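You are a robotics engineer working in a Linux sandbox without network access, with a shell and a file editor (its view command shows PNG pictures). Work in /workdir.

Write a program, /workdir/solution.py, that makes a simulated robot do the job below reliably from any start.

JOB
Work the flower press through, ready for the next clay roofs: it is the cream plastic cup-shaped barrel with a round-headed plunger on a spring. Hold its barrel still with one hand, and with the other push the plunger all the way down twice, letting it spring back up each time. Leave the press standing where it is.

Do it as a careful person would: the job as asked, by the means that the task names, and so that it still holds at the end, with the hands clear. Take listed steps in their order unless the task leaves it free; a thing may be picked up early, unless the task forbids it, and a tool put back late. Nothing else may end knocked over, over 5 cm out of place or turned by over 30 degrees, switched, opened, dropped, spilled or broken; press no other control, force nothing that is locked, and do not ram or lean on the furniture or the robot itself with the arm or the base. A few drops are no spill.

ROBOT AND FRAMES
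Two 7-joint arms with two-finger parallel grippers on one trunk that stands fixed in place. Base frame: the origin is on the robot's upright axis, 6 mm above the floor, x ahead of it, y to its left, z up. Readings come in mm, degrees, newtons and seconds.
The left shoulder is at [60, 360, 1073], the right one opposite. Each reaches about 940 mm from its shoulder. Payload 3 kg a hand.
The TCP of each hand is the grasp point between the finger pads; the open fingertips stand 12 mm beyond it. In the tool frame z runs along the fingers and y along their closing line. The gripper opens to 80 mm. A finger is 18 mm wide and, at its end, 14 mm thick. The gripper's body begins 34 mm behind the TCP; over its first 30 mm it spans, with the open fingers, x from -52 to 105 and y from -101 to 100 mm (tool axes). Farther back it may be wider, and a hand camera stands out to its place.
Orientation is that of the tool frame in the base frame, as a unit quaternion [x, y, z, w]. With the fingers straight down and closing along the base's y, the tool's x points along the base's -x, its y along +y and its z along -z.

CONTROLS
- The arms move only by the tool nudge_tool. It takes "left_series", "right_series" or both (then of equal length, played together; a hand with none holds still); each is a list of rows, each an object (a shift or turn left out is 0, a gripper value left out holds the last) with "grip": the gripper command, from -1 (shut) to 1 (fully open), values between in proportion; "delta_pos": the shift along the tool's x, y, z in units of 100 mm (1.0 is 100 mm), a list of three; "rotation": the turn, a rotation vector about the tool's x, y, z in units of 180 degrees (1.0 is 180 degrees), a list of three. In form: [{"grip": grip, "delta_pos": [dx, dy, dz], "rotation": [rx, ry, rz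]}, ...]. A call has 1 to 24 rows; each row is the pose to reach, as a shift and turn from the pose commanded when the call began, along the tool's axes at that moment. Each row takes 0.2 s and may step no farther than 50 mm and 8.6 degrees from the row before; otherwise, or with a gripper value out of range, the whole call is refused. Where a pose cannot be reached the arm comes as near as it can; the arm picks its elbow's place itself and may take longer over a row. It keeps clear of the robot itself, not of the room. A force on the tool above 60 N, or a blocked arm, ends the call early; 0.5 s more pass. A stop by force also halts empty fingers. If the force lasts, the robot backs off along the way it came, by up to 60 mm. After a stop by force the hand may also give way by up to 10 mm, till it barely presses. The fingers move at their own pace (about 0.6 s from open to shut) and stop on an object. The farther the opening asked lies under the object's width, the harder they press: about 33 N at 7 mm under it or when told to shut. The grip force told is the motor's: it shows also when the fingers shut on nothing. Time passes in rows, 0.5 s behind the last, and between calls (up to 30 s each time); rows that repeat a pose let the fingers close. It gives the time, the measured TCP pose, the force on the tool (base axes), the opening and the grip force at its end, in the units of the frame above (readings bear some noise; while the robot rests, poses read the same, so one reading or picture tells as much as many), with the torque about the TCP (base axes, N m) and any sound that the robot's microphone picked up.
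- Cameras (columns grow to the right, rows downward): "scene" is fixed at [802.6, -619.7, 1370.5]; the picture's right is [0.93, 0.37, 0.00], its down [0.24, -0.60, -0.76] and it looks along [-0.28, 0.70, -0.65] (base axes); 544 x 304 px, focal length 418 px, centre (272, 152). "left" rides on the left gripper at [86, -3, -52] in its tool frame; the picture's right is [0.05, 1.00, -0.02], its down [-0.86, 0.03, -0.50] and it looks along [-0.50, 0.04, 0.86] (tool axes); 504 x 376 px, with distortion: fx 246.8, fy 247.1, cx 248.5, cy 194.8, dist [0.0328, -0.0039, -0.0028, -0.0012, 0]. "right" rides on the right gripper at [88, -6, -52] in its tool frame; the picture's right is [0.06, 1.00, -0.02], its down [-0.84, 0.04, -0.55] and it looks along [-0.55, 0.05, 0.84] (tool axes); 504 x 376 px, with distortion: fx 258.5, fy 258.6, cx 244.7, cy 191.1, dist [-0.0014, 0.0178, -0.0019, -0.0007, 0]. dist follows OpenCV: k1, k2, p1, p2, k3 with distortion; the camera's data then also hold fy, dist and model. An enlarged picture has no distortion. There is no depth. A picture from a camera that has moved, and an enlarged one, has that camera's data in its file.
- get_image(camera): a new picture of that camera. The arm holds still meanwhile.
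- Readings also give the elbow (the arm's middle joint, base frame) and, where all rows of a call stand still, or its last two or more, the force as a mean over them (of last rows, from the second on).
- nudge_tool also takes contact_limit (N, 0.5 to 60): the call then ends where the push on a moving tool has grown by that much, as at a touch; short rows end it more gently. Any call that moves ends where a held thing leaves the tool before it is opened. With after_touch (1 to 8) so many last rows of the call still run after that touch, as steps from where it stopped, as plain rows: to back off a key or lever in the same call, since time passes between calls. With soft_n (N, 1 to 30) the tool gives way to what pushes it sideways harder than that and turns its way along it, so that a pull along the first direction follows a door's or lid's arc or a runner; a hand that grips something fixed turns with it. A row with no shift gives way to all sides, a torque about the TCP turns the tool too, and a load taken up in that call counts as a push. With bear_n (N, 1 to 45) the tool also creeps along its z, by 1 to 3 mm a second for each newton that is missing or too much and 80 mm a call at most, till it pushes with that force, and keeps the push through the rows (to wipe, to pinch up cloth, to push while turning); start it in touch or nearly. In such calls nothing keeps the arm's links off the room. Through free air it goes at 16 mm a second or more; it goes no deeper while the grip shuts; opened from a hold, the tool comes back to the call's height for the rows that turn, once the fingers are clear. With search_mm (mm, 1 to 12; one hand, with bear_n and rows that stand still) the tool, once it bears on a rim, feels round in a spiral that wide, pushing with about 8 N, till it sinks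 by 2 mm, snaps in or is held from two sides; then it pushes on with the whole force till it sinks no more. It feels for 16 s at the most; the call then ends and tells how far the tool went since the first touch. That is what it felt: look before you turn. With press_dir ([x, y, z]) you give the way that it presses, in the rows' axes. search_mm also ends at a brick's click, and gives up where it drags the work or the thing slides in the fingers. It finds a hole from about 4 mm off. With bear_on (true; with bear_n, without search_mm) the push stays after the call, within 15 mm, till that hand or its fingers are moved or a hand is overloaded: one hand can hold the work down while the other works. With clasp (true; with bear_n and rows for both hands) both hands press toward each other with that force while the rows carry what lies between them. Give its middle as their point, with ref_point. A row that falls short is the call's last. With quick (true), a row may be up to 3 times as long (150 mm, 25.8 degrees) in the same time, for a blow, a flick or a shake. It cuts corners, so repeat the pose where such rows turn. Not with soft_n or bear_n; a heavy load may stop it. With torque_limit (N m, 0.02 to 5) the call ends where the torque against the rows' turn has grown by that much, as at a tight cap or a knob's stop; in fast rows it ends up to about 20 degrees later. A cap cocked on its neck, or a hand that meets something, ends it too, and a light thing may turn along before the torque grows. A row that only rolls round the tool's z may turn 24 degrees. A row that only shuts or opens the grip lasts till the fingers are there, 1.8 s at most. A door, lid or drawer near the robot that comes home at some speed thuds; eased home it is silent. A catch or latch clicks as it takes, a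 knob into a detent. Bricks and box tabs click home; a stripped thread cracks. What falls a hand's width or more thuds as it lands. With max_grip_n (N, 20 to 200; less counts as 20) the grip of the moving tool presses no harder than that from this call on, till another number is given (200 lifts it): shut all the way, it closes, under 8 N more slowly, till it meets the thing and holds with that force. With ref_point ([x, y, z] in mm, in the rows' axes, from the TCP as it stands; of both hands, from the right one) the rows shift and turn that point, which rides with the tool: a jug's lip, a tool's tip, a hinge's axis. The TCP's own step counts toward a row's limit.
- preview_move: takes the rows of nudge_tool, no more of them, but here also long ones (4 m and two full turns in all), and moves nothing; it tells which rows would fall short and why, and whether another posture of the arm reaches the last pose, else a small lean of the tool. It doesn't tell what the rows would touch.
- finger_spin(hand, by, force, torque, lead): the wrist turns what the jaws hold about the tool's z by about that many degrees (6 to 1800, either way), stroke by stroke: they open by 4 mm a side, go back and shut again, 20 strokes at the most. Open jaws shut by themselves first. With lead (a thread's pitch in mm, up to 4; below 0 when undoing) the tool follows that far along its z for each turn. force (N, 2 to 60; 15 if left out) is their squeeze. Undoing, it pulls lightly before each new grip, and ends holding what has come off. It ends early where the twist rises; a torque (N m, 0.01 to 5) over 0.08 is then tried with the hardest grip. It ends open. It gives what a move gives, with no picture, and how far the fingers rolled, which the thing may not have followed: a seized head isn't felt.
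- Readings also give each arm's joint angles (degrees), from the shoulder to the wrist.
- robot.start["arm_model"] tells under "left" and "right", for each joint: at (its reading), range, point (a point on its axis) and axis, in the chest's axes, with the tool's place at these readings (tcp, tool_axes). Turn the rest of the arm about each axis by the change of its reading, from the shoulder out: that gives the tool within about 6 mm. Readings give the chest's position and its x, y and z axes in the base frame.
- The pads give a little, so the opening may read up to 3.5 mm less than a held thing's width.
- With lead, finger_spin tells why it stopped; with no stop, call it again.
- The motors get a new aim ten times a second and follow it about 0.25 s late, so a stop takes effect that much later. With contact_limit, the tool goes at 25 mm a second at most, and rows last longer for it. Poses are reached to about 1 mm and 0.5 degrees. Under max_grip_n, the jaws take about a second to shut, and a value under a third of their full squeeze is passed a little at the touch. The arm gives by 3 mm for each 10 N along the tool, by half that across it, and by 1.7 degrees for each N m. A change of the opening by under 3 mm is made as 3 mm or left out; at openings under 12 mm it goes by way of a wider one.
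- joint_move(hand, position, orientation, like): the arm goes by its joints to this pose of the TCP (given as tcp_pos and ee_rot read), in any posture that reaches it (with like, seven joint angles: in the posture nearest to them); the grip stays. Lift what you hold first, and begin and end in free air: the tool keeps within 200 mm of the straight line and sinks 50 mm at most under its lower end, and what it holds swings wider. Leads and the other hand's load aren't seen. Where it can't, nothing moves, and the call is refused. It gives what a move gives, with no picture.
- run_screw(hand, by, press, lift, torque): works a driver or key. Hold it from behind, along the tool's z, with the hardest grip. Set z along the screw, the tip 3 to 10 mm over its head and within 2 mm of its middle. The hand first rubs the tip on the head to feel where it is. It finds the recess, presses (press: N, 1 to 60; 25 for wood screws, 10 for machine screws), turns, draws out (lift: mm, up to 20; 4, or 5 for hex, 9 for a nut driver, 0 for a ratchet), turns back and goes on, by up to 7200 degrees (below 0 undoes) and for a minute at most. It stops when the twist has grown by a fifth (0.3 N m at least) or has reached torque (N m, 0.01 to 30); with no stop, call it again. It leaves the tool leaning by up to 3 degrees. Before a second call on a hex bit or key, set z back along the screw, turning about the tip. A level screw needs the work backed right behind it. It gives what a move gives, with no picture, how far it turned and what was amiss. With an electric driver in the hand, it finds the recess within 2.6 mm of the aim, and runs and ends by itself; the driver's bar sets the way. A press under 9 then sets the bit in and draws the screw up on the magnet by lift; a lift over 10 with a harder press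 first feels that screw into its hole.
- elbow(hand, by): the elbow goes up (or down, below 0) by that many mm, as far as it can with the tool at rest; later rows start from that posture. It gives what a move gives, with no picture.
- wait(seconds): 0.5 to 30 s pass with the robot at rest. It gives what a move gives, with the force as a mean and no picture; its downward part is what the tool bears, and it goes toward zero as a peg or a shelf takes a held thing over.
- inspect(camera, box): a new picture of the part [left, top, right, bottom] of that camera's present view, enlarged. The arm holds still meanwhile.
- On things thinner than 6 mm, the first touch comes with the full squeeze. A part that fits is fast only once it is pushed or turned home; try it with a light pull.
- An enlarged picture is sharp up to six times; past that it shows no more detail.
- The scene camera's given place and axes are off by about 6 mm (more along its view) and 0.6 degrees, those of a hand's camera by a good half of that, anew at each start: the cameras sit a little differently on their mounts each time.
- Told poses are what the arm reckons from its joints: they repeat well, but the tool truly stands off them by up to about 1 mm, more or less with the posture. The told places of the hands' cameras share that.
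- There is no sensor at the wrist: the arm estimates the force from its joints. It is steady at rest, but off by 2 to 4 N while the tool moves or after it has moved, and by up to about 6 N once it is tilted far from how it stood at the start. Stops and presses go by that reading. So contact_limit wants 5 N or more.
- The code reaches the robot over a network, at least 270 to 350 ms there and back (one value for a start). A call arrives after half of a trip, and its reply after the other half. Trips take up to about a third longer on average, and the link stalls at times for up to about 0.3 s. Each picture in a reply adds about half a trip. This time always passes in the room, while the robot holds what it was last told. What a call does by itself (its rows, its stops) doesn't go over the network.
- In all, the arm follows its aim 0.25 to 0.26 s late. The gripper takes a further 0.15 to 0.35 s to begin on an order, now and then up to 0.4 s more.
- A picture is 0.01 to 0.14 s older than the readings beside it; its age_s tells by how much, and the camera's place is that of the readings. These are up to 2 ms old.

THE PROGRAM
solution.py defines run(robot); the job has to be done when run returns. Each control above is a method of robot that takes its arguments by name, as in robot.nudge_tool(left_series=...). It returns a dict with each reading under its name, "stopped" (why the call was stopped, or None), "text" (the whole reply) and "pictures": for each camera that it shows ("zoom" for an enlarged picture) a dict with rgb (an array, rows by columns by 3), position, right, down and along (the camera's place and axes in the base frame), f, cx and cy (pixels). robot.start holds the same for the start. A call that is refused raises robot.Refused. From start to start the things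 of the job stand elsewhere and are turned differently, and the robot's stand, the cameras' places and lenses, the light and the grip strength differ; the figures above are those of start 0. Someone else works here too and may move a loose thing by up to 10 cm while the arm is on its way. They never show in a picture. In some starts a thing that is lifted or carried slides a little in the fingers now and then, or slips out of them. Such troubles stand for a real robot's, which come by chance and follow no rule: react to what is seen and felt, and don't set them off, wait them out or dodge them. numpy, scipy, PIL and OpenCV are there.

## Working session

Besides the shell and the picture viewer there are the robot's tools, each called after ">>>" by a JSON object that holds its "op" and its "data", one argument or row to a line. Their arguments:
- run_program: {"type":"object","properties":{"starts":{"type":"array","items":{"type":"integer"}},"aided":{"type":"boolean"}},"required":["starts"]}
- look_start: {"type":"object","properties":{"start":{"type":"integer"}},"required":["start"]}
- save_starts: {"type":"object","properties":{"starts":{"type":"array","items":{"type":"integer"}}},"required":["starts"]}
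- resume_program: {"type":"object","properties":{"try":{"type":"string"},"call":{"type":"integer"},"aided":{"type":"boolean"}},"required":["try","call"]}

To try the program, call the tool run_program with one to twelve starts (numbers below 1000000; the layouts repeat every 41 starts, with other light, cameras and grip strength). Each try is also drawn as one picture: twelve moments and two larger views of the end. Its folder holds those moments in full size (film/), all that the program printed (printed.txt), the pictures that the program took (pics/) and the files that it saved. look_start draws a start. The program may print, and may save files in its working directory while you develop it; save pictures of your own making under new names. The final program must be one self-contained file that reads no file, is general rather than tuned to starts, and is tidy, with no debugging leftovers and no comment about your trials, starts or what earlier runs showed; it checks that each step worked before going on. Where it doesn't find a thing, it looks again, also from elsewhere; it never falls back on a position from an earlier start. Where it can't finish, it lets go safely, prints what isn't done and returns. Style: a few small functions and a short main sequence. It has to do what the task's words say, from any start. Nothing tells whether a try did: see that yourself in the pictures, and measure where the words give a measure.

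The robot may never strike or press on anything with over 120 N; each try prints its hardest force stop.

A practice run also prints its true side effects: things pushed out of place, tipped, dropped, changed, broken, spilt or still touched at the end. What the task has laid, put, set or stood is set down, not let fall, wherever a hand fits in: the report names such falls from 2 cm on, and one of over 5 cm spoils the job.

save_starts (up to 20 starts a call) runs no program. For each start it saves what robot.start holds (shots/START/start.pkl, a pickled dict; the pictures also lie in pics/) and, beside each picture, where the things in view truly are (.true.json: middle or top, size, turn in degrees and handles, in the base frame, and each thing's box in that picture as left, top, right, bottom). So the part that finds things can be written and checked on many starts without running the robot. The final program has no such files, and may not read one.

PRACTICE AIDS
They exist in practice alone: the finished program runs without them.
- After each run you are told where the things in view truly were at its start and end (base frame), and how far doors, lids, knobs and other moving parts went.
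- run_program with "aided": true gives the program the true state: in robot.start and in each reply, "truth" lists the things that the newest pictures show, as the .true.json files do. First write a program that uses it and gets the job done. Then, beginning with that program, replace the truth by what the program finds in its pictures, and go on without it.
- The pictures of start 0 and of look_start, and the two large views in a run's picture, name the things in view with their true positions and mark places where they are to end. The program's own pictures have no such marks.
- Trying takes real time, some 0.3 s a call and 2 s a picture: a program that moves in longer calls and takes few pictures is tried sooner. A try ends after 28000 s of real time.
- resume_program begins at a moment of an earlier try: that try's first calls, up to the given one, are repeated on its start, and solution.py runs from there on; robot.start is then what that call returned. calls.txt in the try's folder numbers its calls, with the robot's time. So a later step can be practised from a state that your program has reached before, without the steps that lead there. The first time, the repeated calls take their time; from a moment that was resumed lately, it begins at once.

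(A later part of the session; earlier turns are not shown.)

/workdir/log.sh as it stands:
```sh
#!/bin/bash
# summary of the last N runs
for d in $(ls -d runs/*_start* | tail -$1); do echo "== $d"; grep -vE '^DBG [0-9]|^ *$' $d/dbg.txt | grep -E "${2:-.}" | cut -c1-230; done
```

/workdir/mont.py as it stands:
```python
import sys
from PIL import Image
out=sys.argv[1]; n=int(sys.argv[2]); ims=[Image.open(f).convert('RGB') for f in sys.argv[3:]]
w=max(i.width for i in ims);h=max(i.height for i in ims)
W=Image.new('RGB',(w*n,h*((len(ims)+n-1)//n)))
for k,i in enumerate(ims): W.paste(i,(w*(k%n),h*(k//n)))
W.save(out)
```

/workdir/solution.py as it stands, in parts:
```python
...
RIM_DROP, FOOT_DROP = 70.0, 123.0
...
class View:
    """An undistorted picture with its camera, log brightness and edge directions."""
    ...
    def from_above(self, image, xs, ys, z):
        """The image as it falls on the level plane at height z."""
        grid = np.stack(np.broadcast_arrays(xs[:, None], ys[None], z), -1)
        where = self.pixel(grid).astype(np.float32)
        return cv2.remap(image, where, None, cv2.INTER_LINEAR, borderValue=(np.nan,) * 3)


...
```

>>> {"op": "run_program", "data": {
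  "starts": [2,3,4,5,6,8,9,10]
}}

```text
start 2: the program ran to its end; ended at 102 s after 64 calls; force stops 0; side effects: none; picture: runs/009_start2/film.png
truly, at the start (base frame, mm): flower press middle [736.0, 179.0, 760.0], turned -172.0 degrees; flower press plunger middle [736.0, 179.0, 806.0], slid to -0.0 (shut 0.0, open 33.0); slip brush middle [861.0, -195.0, 723.0], turned -63.0 degrees
truly, at the end (base frame, mm): flower press middle [736.0, 179.0, 760.0], turned -173.0 degrees; flower press plunger middle [736.0, 179.0, 806.0], slid to -0.0 (shut 0.0, open 33.0); rolling pin middle [918.0, 440.0, 744.0], turned -34.0 degrees; table sponge middle [986.0, -30.0, 735.0]; slip brush middle [861.0, -195.0, 723.0], turned -63.0 degrees; clay ball middle [1078.0, 120.0, 733.0]; clay ball middle [1085.0, 55.0, 733.0]
truly, parts that move: flower press plunger slides from 0 (shut) to 33 (open) mm: -0 at the start, -0 to 26.9 on the way, -0 at the end
RETRY the right hand fell short of its place

start 3: the program ran to its end; ended at 61 s after 35 calls; force stops 0; side effects: none; picture: runs/009_start3/film.png
truly, at the start (base frame, mm): flower press middle [627.0, -154.0, 751.0], turned 111.0 degrees; flower press plunger middle [627.0, -154.0, 797.0], slid to -0.0 (shut 0.0, open 33.0); rolling pin middle [882.0, 168.0, 735.0], turned -94.0 degrees; slip brush middle [769.0, -321.0, 714.0], turned -122.0 degrees
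truly, at the end (base frame, mm): flower press middle [626.0, -154.0, 751.0], turned 111.0 degrees; flower press plunger middle [626.0, -154.0, 797.0], slid to -0.0 (shut 0.0, open 33.0); slip brush middle [769.0, -321.0, 714.0], turned -122.0 degrees; rolling pin middle [882.0, 168.0, 735.0], turned -94.0 degrees; table sponge middle [913.0, -237.0, 726.0]; water bowl middle [851.0, -424.0, 743.0], turned -124.0 degrees; clay ball middle [1012.0, -76.0, 724.0]; clay ball middle [1011.0, -141.0, 724.0]
truly, parts that move: flower press plunger slides from 0 (shut) to 33 (open) mm: -0 at the start, -0 to 26.9 on the way, -0 at the end
FAIL the plunger's head is not where it was

start 4: the program ran to its end; ended at 77 s after 45 calls; force stops 0; side effects: none; picture: runs/009_start4/film.png
truly, at the start (base frame, mm): flower press middle [620.0, -69.0, 761.0], turned 38.0 degrees; flower press plunger middle [620.0, -69.0, 807.0], slid to -0.0 (shut 0.0, open 33.0); rolling pin middle [875.0, 203.0, 747.0], turned -50.0 degrees
truly, at the end (base frame, mm): flower press middle [620.0, -69.0, 761.0], turned 38.0 degrees; flower press plunger middle [620.0, -69.0, 807.0], slid to -0.0 (shut 0.0, open 33.0); rolling pin middle [875.0, 203.0, 747.0], turned -50.0 degrees; slip brush middle [842.0, -216.0, 724.0], turned -83.0 degrees; table sponge middle [975.0, -160.0, 736.0]
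truly, parts that move: flower press plunger slides from 0 (shut) to 33 (open) mm: -0 at the start, -0 to 26.9 on the way, -0 at the end

start 5: the program ran to its end; ended at 77 s after 45 calls; force stops 0; side effects: none; picture: runs/009_start5/film.png
truly, at the start (base frame, mm): flower press middle [752.0, 113.0, 742.0], turned 23.0 degrees; flower press plunger middle [752.0, 113.0, 788.0], slid to -0.0 (shut 0.0, open 33.0); slip brush middle [866.0, -129.0, 706.0], turned -115.0 degrees; water bowl middle [953.0, -246.0, 734.0], turned -83.0 degrees; wooden modelling tool middle [923.0, -410.0, 706.0], turned 14.0 degrees
truly, at the end (base frame, mm): flower press middle [751.0, 115.0, 742.0], turned 23.0 degrees; flower press plunger middle [751.0, 115.0, 788.0], slid to -0.0 (shut 0.0, open 33.0); rolling pin middle [846.0, 327.0, 729.0], turned -81.0 degrees; slip brush middle [866.0, -129.0, 706.0], turned -115.0 degrees; table sponge middle [976.0, -26.0, 717.0]; clay ball middle [1045.0, 146.0, 715.0]; clay ball middle [1056.0, 81.0, 715.0]; clay ball middle [1116.0, 138.0, 715.0]; water bowl middle [953.0, -246.0, 734.0], turned -83.0 degrees; peony die middle [1114.0, 90.0, 705.0], turned 12.0 degrees
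truly, parts that move: flower press plunger slides from 0 (shut) to 33 (open) mm: -0 at the start, -0 to 26.9 on the way, -0 at the end

start 6: the program ran to its end; ended at 72 s after 41 calls; force stops 0; side effects: none; picture: runs/009_start6/film.png
truly, at the start (base frame, mm): flower press middle [664.0, -235.0, 746.0], turned 101.0 degrees; flower press plunger middle [664.0, -235.0, 792.0], slid to -0.0 (shut 0.0, open 33.0); slip brush middle [757.0, -257.0, 710.0], turned -88.0 degrees; wooden modelling tool middle [805.0, -486.0, 710.0], turned -67.0 degrees; water bowl middle [878.0, -349.0, 740.0], turned -120.0 degrees
truly, at the end (base frame, mm): flower press middle [664.0, -235.0, 746.0], turned 100.0 degrees; flower press plunger middle [664.0, -235.0, 792.0], slid to -0.0 (shut 0.0, open 33.0); table sponge middle [820.0, -154.0, 721.0]; slip brush middle [757.0, -257.0, 710.0], turned -88.0 degrees; water bowl middle [878.0, -349.0, 740.0], turned -120.0 degrees; wooden modelling tool middle [805.0, -486.0, 710.0], turned -67.0 degrees; toothbrush middle [971.0, -202.0, 714.0], turned -76.0 degrees; clay ball middle [993.0, -62.0, 719.0]; rolling pin middle [833.0, 180.0, 735.0], turned -144.0 degrees; slip pot middle [910.0, -490.0, 741.0], turned -77.0 degrees; clay ball middle [991.0, 4.0, 719.0]; sunflower die middle [1051.0, -217.0, 709.0], turned 40.0 degrees
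truly, parts that move: flower press plunger slides from 0 (shut) to 33 (open) mm: -0 at the start, -0 to 26.9 on the way, -0 at the end; banding wheel plate turns from 0 (shut) to 360 (open) degrees: -0 at the start, -0 to -0 on the way, -0 at the end

start 8: the program ran to its end; ended at 73 s after 46 calls; force stops 0; side effects: none; picture: runs/009_start8/film.png
truly, at the start (base frame, mm): flower press middle [685.0, -114.0, 761.0], turned -136.0 degrees; flower press plunger middle [685.0, -114.0, 807.0], slid to -0.0 (shut 0.0, open 33.0); rolling pin middle [894.0, 265.0, 747.0], turned -31.0 degrees
truly, at the end (base frame, mm): flower press middle [684.0, -114.0, 761.0], turned -136.0 degrees; flower press plunger middle [684.0, -114.0, 807.0], slid to -0.0 (shut 0.0, open 33.0); slip brush middle [835.0, -335.0, 725.0], turned -136.0 degrees; table sponge middle [974.0, -172.0, 736.0]; water bowl middle [939.0, -362.0, 753.0], turned -97.0 degrees; clay ball middle [1054.0, 14.0, 734.0]; clay ball middle [1059.0, -51.0, 734.0]
truly, parts that move: flower press plunger slides from 0 (shut) to 33 (open) mm: -0 at the start, -0 to 26.9 on the way, -0 at the end

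start 9: the program ran to its end; ended at 63 s after 34 calls; force stops 0; side effects: none; picture: runs/009_start9/film.png
truly, at the start (base frame, mm): flower press middle [748.0, 175.0, 745.0], turned 97.0 degrees; flower press plunger middle [748.0, 175.0, 791.0], slid to -0.0 (shut 0.0, open 33.0)
truly, at the end (base frame, mm): flower press middle [749.0, 174.0, 745.0], turned 97.0 degrees; flower press plunger middle [749.0, 174.0, 791.0], slid to -0.0 (shut 0.0, open 33.0); rolling pin middle [924.0, 386.0, 729.0], turned -136.0 degrees; table sponge middle [954.0, -38.0, 720.0]; clay ball middle [1048.0, 123.0, 718.0]; slip brush middle [889.0, -173.0, 709.0], turned -84.0 degrees; clay ball middle [1059.0, 59.0, 718.0]; clay ball middle [1119.0, 115.0, 718.0]
truly, parts that move: flower press plunger slides from 0 (shut) to 33 (open) mm: -0 at the start, -0 to 26.9 on the way, -0 at the end
FAIL the plunger's head is not where it was

start 10: the program ran to its end; ended at 69 s after 43 calls; force stops 0; side effects: none; picture: runs/009_start10/film.png
truly, at the start (base frame, mm): flower press middle [672.0, -209.0, 758.0], turned 79.0 degrees; flower press plunger middle [672.0, -209.0, 803.0], slid to -0.0 (shut 0.0, open 33.0); slip brush middle [775.0, -360.0, 721.0], turned -97.0 degrees; wooden modelling tool middle [770.0, -564.0, 721.0], turned 8.0 degrees; rolling pin middle [822.0, 87.0, 745.0], turned -127.0 degrees
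truly, at the end (base frame, mm): flower press middle [672.0, -209.0, 758.0], turned 79.0 degrees; flower press plunger middle [672.0, -209.0, 803.0], slid to -0.0 (shut 0.0, open 33.0); slip brush middle [775.0, -360.0, 721.0], turned -97.0 degrees; table sponge middle [854.0, -219.0, 732.0]; rolling pin middle [822.0, 87.0, 745.0], turned -127.0 degrees; water bowl middle [879.0, -442.0, 750.0], turned -95.0 degrees; wooden modelling tool middle [770.0, -564.0, 721.0], turned 8.0 degrees; toothbrush middle [981.0, -315.0, 725.0], turned -80.0 degrees; sunflower die middle [1039.0, -264.0, 720.0], turned -15.0 degrees
truly, parts that move: flower press plunger slides from 0 (shut) to 33 (open) mm: -0 at the start, -0 to 26.9 on the way, -0 at the end
```

```bash
cd /workdir; ./log.sh 8 'plan|tri'
```

```text
== runs/009_start10
DBG plan right 45 -85.0
DBG tri [ 673.5 -210.3  838.9    1.9    1.5    1.9   -1.6] [0.1]
DBG tri [ 672.1 -209.6  838.7    1.1   -0.2    3.    -2.3] [0.6]
== runs/009_start2
DBG plan right 45 -85.0
DBG tri [735.7 180.1 845.9  -0.6  -0.5  -0.5   0.5] [0.]
DBG tri [735.4 177.2 841.9  -4.6   1.2   0.   -1.1] [0.8]
DBG plan right 45 -85.0
DBG tri [735.6 179.9 845.7  -0.8  -0.7  -0.8   0.7] [0.]
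DBG tri [735.4 177.5 842.   -4.5   0.7  -0.   -0.8] [0.7]
== runs/009_start3
DBG plan right 45 -85.0
DBG tri [ 627.7 -153.3  834.5   -0.9   -1.    -1.1    0.8] [0.]
DBG tri [ 627.3 -153.5  831.8   -3.1   -1.4    0.8   -0.3] [0.8]
== runs/009_start4
DBG plan right 45 -85.0
DBG tri [620.9 -67.9 840.9   1.5   1.3   1.5  -1.4] [0.1]
DBG tri [619.9 -68.3 843.6   2.6   1.3  -0.5  -1.7] [0.5]
== runs/009_start5
DBG plan right 45 -85.0
DBG tri [746.1 113.9 830.1  -1.9  -1.6  -1.7   1.7] [0.1]
DBG tri [751.4 114.8 824.6  -2.5  -0.3   2.2   4.7] [2.7]
== runs/009_start6
DBG plan right 45 -85.0
DBG tri [ 663.5 -237.6  829.7   -1.    -0.9   -0.9    0.9] [0.]
DBG tri [ 664.3 -234.4  828.6    0.2   -3.4    2.1    2.4] [0.3]
== runs/009_start8
DBG plan right 45 -85.0
DBG tri [ 682.  -115.5  843.3   -1.1   -1.1   -1.1    1.1] [0.1]
DBG tri [ 685.8 -115.   840.7   -0.3    0.5    0.3    3.9] [1.3]
== runs/009_start9
DBG plan right 45 -85.0
DBG tri [746.7 174.2 829.3   0.8   0.8   0.9  -0.8] [0.]
DBG tri [746.9 173.1 826.4  -1.4   0.6   2.2  -0.8] [1.5]
```

```bash
cd /workdir; for s in 3 9; do grep -E 'hole|stroke' runs/009_start$s/dbg.txt; done; grep -E 'DBG [0-9]' runs/009_start2/dbg.txt | head -16;grep -E 'DBG [0-9]' runs/009_start9/dbg.txt | head -7; python3 mont.py pics/a.png 4 $(ls runs/009_start3/pics/*right.png | tail -4) $(ls runs/009_start9/pics/*right.png | tail -4)
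```

```text
DBG hole left [0.6 0.8 0. ]
DBG hole left [-0.   0.1  0. ]
DBG hole left [-0.  0.  0.]
DBG hole left [-1.4  0.7  0. ]
DBG hole right [ 1.1 -3.1  0. ]
DBG stroke [[14.3, 15.1], [17.3, 17.5], [20.2, 20.4], [23.5, 21.7], [26.2, 23.2], [26.4, 29.3], [26.6, 36.5]]
DBG hole left [2.2 0.6 0. ]
DBG hole left [-0.1  0.1  0. ]
DBG hole left [-0.1  0.   0. ]
DBG hole left [ 0.8 -0.9  0. ]
DBG hole right [-1.1 -3.2  0. ]
DBG stroke [[17.9, 7.6], [21.5, 9.0], [25.0, 9.5], [26.3, 14.6], [26.5, 22.0], [26.6, 29.2]]
DBG 6.1 ([652.7, 87.3, 1018.7], [0.5, 1.4, -0.6], [52, 28, -11, 99, 106, 5, -14]) ([405.9, 314.9, 1019.4], [-0.3, -0.1, -0.4], [4, -32, 3, 158, 2, 54, 6])
DBG 8.9 ([652.8, 87.3, 1018.6], [0.0, 0.9, -0.2], [52, 28, -11, 99, 106, 5, -14]) ([733.4, 308.2, 1019.3], [1.8, -0.3, 1.8], [-7, 29, -2, 94, 59, 75, -30])
DBG 14.3 ([665.7, 110.6, 914.7], [-1.5, 0.1, -1.1], [39, 42, 3, 84, 137, 2, 40]) ([727.4, 278.8, 914.2], [-1.2, 0.4, 2.0], [-1, 36, -5, 97, 66, 69, 52])
DBG 21.2 ([675.5, 118.7, 829.0], [0.0, -0.3, -2.6], [44, 51, -7, 88, 164, 30, 17]) ([727.3, 278.8, 914.7], [-0.2, 1.1, 1.7], [-1, 36, -5, 97, 66, 69, 51])
DBG 22.2 ([675.8, 118.3, 829.0], [0.2, -0.2, -2.5], [44, 51, -7, 88, 164, 30, 18]) ([726.8, 274.6, 910.3], [0.0, 0.9, 3.2], [0, 36, -5, 98, 66, 68, 51])
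DBG 23.2 ([675.8, 118.2, 828.9], [0.2, -0.4, -2.4], [44, 51, -7, 88, 164, 30, 18]) ([726.8, 274.7, 910.5], [0.0, 1.1, 3.2], [0, 36, -5, 98, 66, 68, 51])
DBG 24.2 ([675.8, 118.2, 829.0], [0.0, -0.4, -2.7], [44, 51, -7, 88, 164, 30, 18]) ([726.8, 274.7, 910.5], [-0.1, 1.0, 3.2], [0, 36, -5, 98, 66, 68, 51])
DBG 25.8 ([665.7, 106.6, 911.3], [0.7, 0.5, -1.9], [36, 42, 6, 84, 139, 2, 34]) ([726.7, 274.7, 910.5], [-0.3, 1.2, 3.2], [0, 36, -5, 98, 66, 68, 51])
DBG 27.6 ([643.6, 85.2, 1006.0], [0.6, 0.8, -3.2], [26, 31, 20, 92, 129, -6, 42]) ([724.4, 306.0, 1007.1], [0.4, -0.4, 2.1], [-2, 28, -7, 97, 61, 75, 58])
DBG 32.7 ([644.3, 82.0, 1001.0], [-0.2, 1.1, -2.3], [53, 28, -12, 100, 115, 6, -22]) ([723.9, 306.3, 1006.9], [-0.6, 1.2, 1.7], [-2, 28, -7, 97, 61, 75, 58])
DBG 35.8 ([644.5, 81.9, 1000.8], [-0.8, 1.1, -3.0], [53, 28, -12, 100, 115, 6, -22]) ([725.3, 303.3, 1000.4], [0.5, 1.0, 0.2], [-8, 28, 1, 97, 59, 72, -31])
DBG 41.5 ([666.0, 110.2, 914.4], [-1.1, 0.3, -2.1], [36, 43, 7, 83, 139, 1, 35]) ([726.5, 277.8, 914.4], [-0.1, 1.1, 1.2], [-1, 36, -5, 98, 66, 69, 52])
DBG 50.0 ([680.9, 122.4, 783.8], [-0.7, -0.7, -3.0], [10, 64, 32, 85, 160, 37, -16]) ([726.5, 277.7, 914.6], [-0.4, 1.4, 1.7], [-1, 36, -5, 98, 66, 69, 51])
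DBG 54.4 ([733.3, 175.4, 768.8], [-1.2, -0.7, -3.4], [22, 80, 29, 52, 156, 23, -10]) ([726.5, 277.9, 914.5], [-0.3, 1.6, 1.8], [-1, 36, -5, 98, 66, 69, 51])
DBG 57.3 ([733.3, 175.1, 768.7], [-0.9, -1.1, -3.2], [22, 80, 29, 52, 156, 23, -11]) ([726.5, 277.7, 914.6], [-0.4, 1.4, 1.9], [-1, 36, -5, 98, 66, 69, 51])
DBG 62.4 ([733.3, 175.1, 768.7], [-1.2, -1.2, -3.1], [22, 80, 29, 52, 156, 23, -11]) ([726.5, 277.7, 914.6], [-0.5, 1.5, 1.8], [-1, 36, -5, 98, 66, 69, 51])
DBG 6.4 ([654.4, 91.5, 1000.0], [-0.9, -2.4, 5.0], [52, 30, -11, 97, 112, 6, -19]) ([557.9, 351.7, 988.9], [0.0, -0.5, -0.7], [0, -2, 0, 134, 0, 48, 1])
DBG 8.9 ([654.6, 91.3, 1000.4], [-0.9, -2.5, 3.9], [52, 30, -11, 97, 112, 6, -19]) ([735.4, 312.7, 1000.6], [1.0, 4.0, -1.3], [-8, 30, -1, 94, 59, 74, -31])
DBG 14.6 ([677.0, 104.4, 897.7], [-0.3, -2.6, 4.7], [37, 45, 5, 82, 137, 2, 37]) ([737.8, 271.8, 898.8], [0.8, 3.3, -0.7], [0, 39, -5, 94, 66, 68, 52])
DBG 23.3 ([691.5, 118.5, 769.9], [-1.0, -2.0, 6.1], [27, 61, 11, 83, 163, 40, 1]) ([737.9, 271.5, 898.7], [2.2, 3.7, -1.2], [0, 39, -5, 94, 66, 68, 52])
DBG 27.8 ([744.6, 170.7, 753.0], [-0.7, -3.4, 5.0], [32, 80, 10, 47, 158, 25, 8]) ([737.8, 271.5, 898.7], [2.3, 3.8, -1.2], [0, 39, -5, 94, 66, 68, 52])
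DBG 31.3 ([744.4, 170.8, 752.5], [-0.4, -3.4, 5.2], [32, 80, 10, 47, 160, 24, 7]) ([737.9, 271.5, 898.6], [2.4, 3.8, -1.3], [0, 39, -5, 94, 66, 68, 52])
DBG 38.2 ([744.4, 170.8, 752.5], [-0.5, -3.5, 5.2], [32, 80, 10, 47, 160, 24, 7]) ([737.9, 271.6, 898.7], [2.4, 3.8, -1.2], [0, 39, -5, 94, 66, 68, 52])
```

View /workdir/pics/a.png

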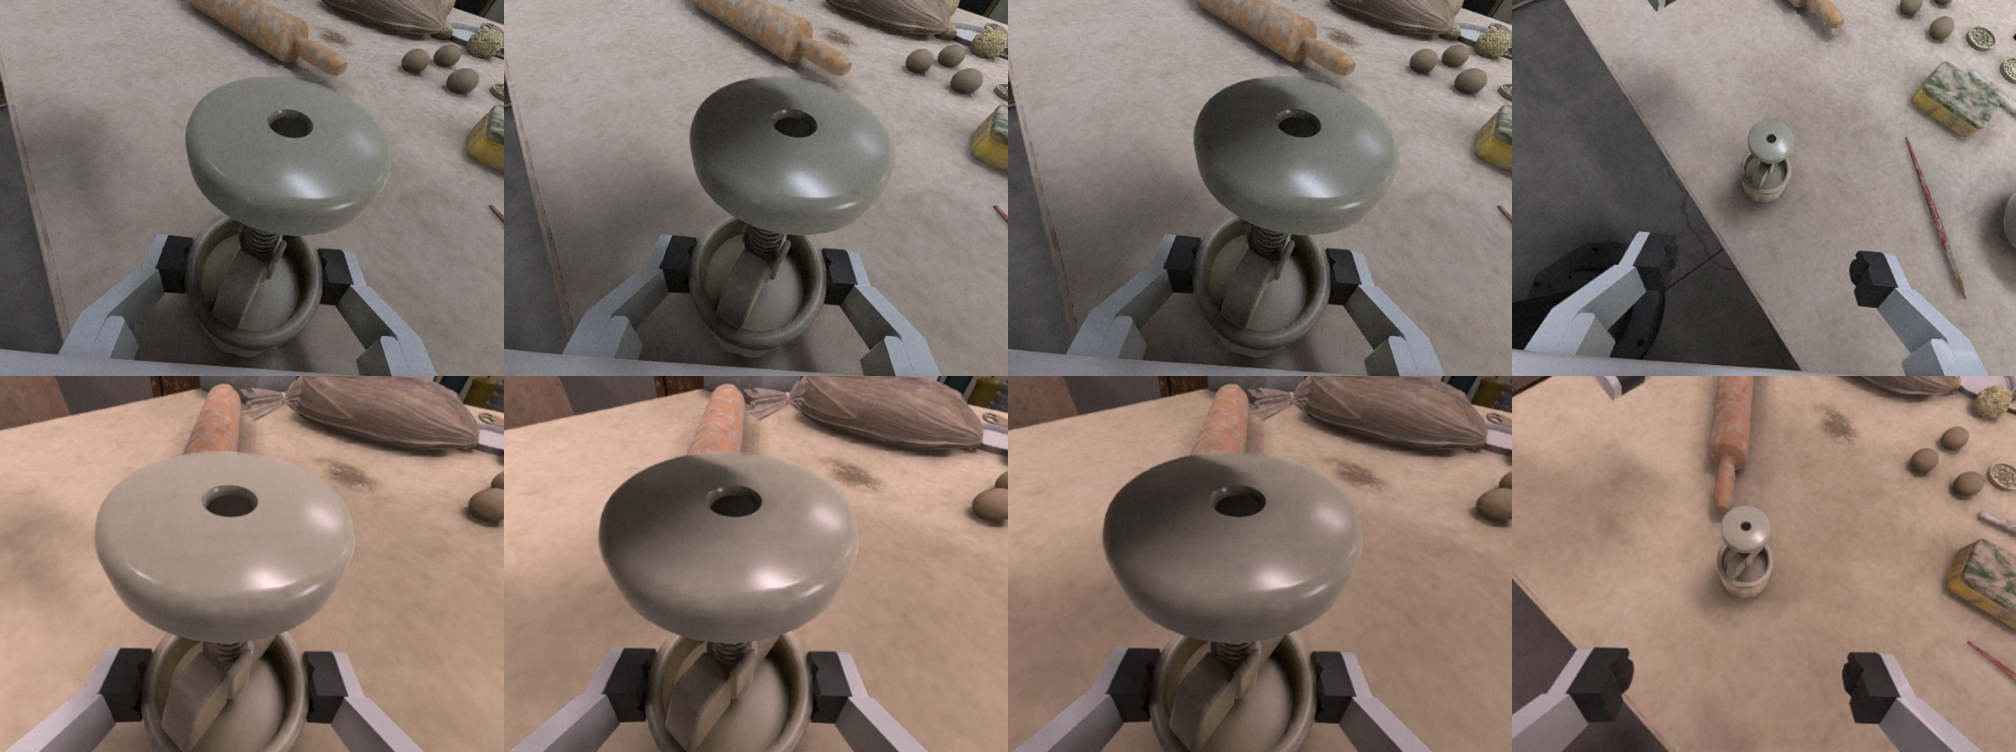

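```bash
cd /workdir; cat > dev.py <<'E'
import glob,json,re,numpy as np,cv2
from PIL import Image
def load(f):
    p=json.load(open(f[:-4]+'.json')); p['rgb']=np.array(Image.open(f).convert('RGB')); return p
def truth(s):
    t=json.load(open(f'shots/{s}/pics/000_scene.true.json'))['things']
    return np.array(t[0]['centre'][:2]+[(t[0]['foot_top_z'][0]+t[0]['centre'][2]-41.5+t[1]['centre'][2]-87.3)/3+123])
def pics(d,cam): return [f for f in sorted(glob.glob(f'{d}/pics/*_{cam}.png')) if '/000_' not in f]
E
cat > e2.py <<'E'
from dev import *
from solution import *
out=[]
for d in sorted(glob.glob('runs/00[89]_*')):
    s=int(d.split('start')[1]); head=truth(s)
    near=np.arange(-300.,301,2); row=[]; free=0
    for cam in ('left','right'):
        p=load(pics(d,cam)[1]); v=View(p)
        rgb=cv2.undistort(p['rgb'].astype('f4'),v.lens,np.array(p['dist']))
        top=v.from_above(cv2.GaussianBlur(np.log(rgb+8),(0,0),1.5),head[0]+near,head[1]+near,head[2]-FOOT_DROP)
        ref=np.nanmedian(top[125:200,90:210],axis=(0,1))
        dif=top-ref; lum=dif.mean(2); chroma=np.ptp(dif,axis=2)
        f=(chroma<0.12)&(abs(lum)<0.35)
        free=free|f
        row+=[np.nan_to_num(np.exp(top-ref.mean())*150).clip(0,255)]
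    row.append(np.dstack([free*255]*3))
    out.append(cv2.resize(np.hstack([r[::-1,::-1] for r in row]).astype('u1'),None,fx=.72,fy=.72,interpolation=cv2.INTER_AREA))
Image.fromarray(np.vstack([np.hstack(out[i:i+3]) for i in range(0,12,3)])).save('pics/a.png')
E
python3 e2.py
```

```text
(no output)
```

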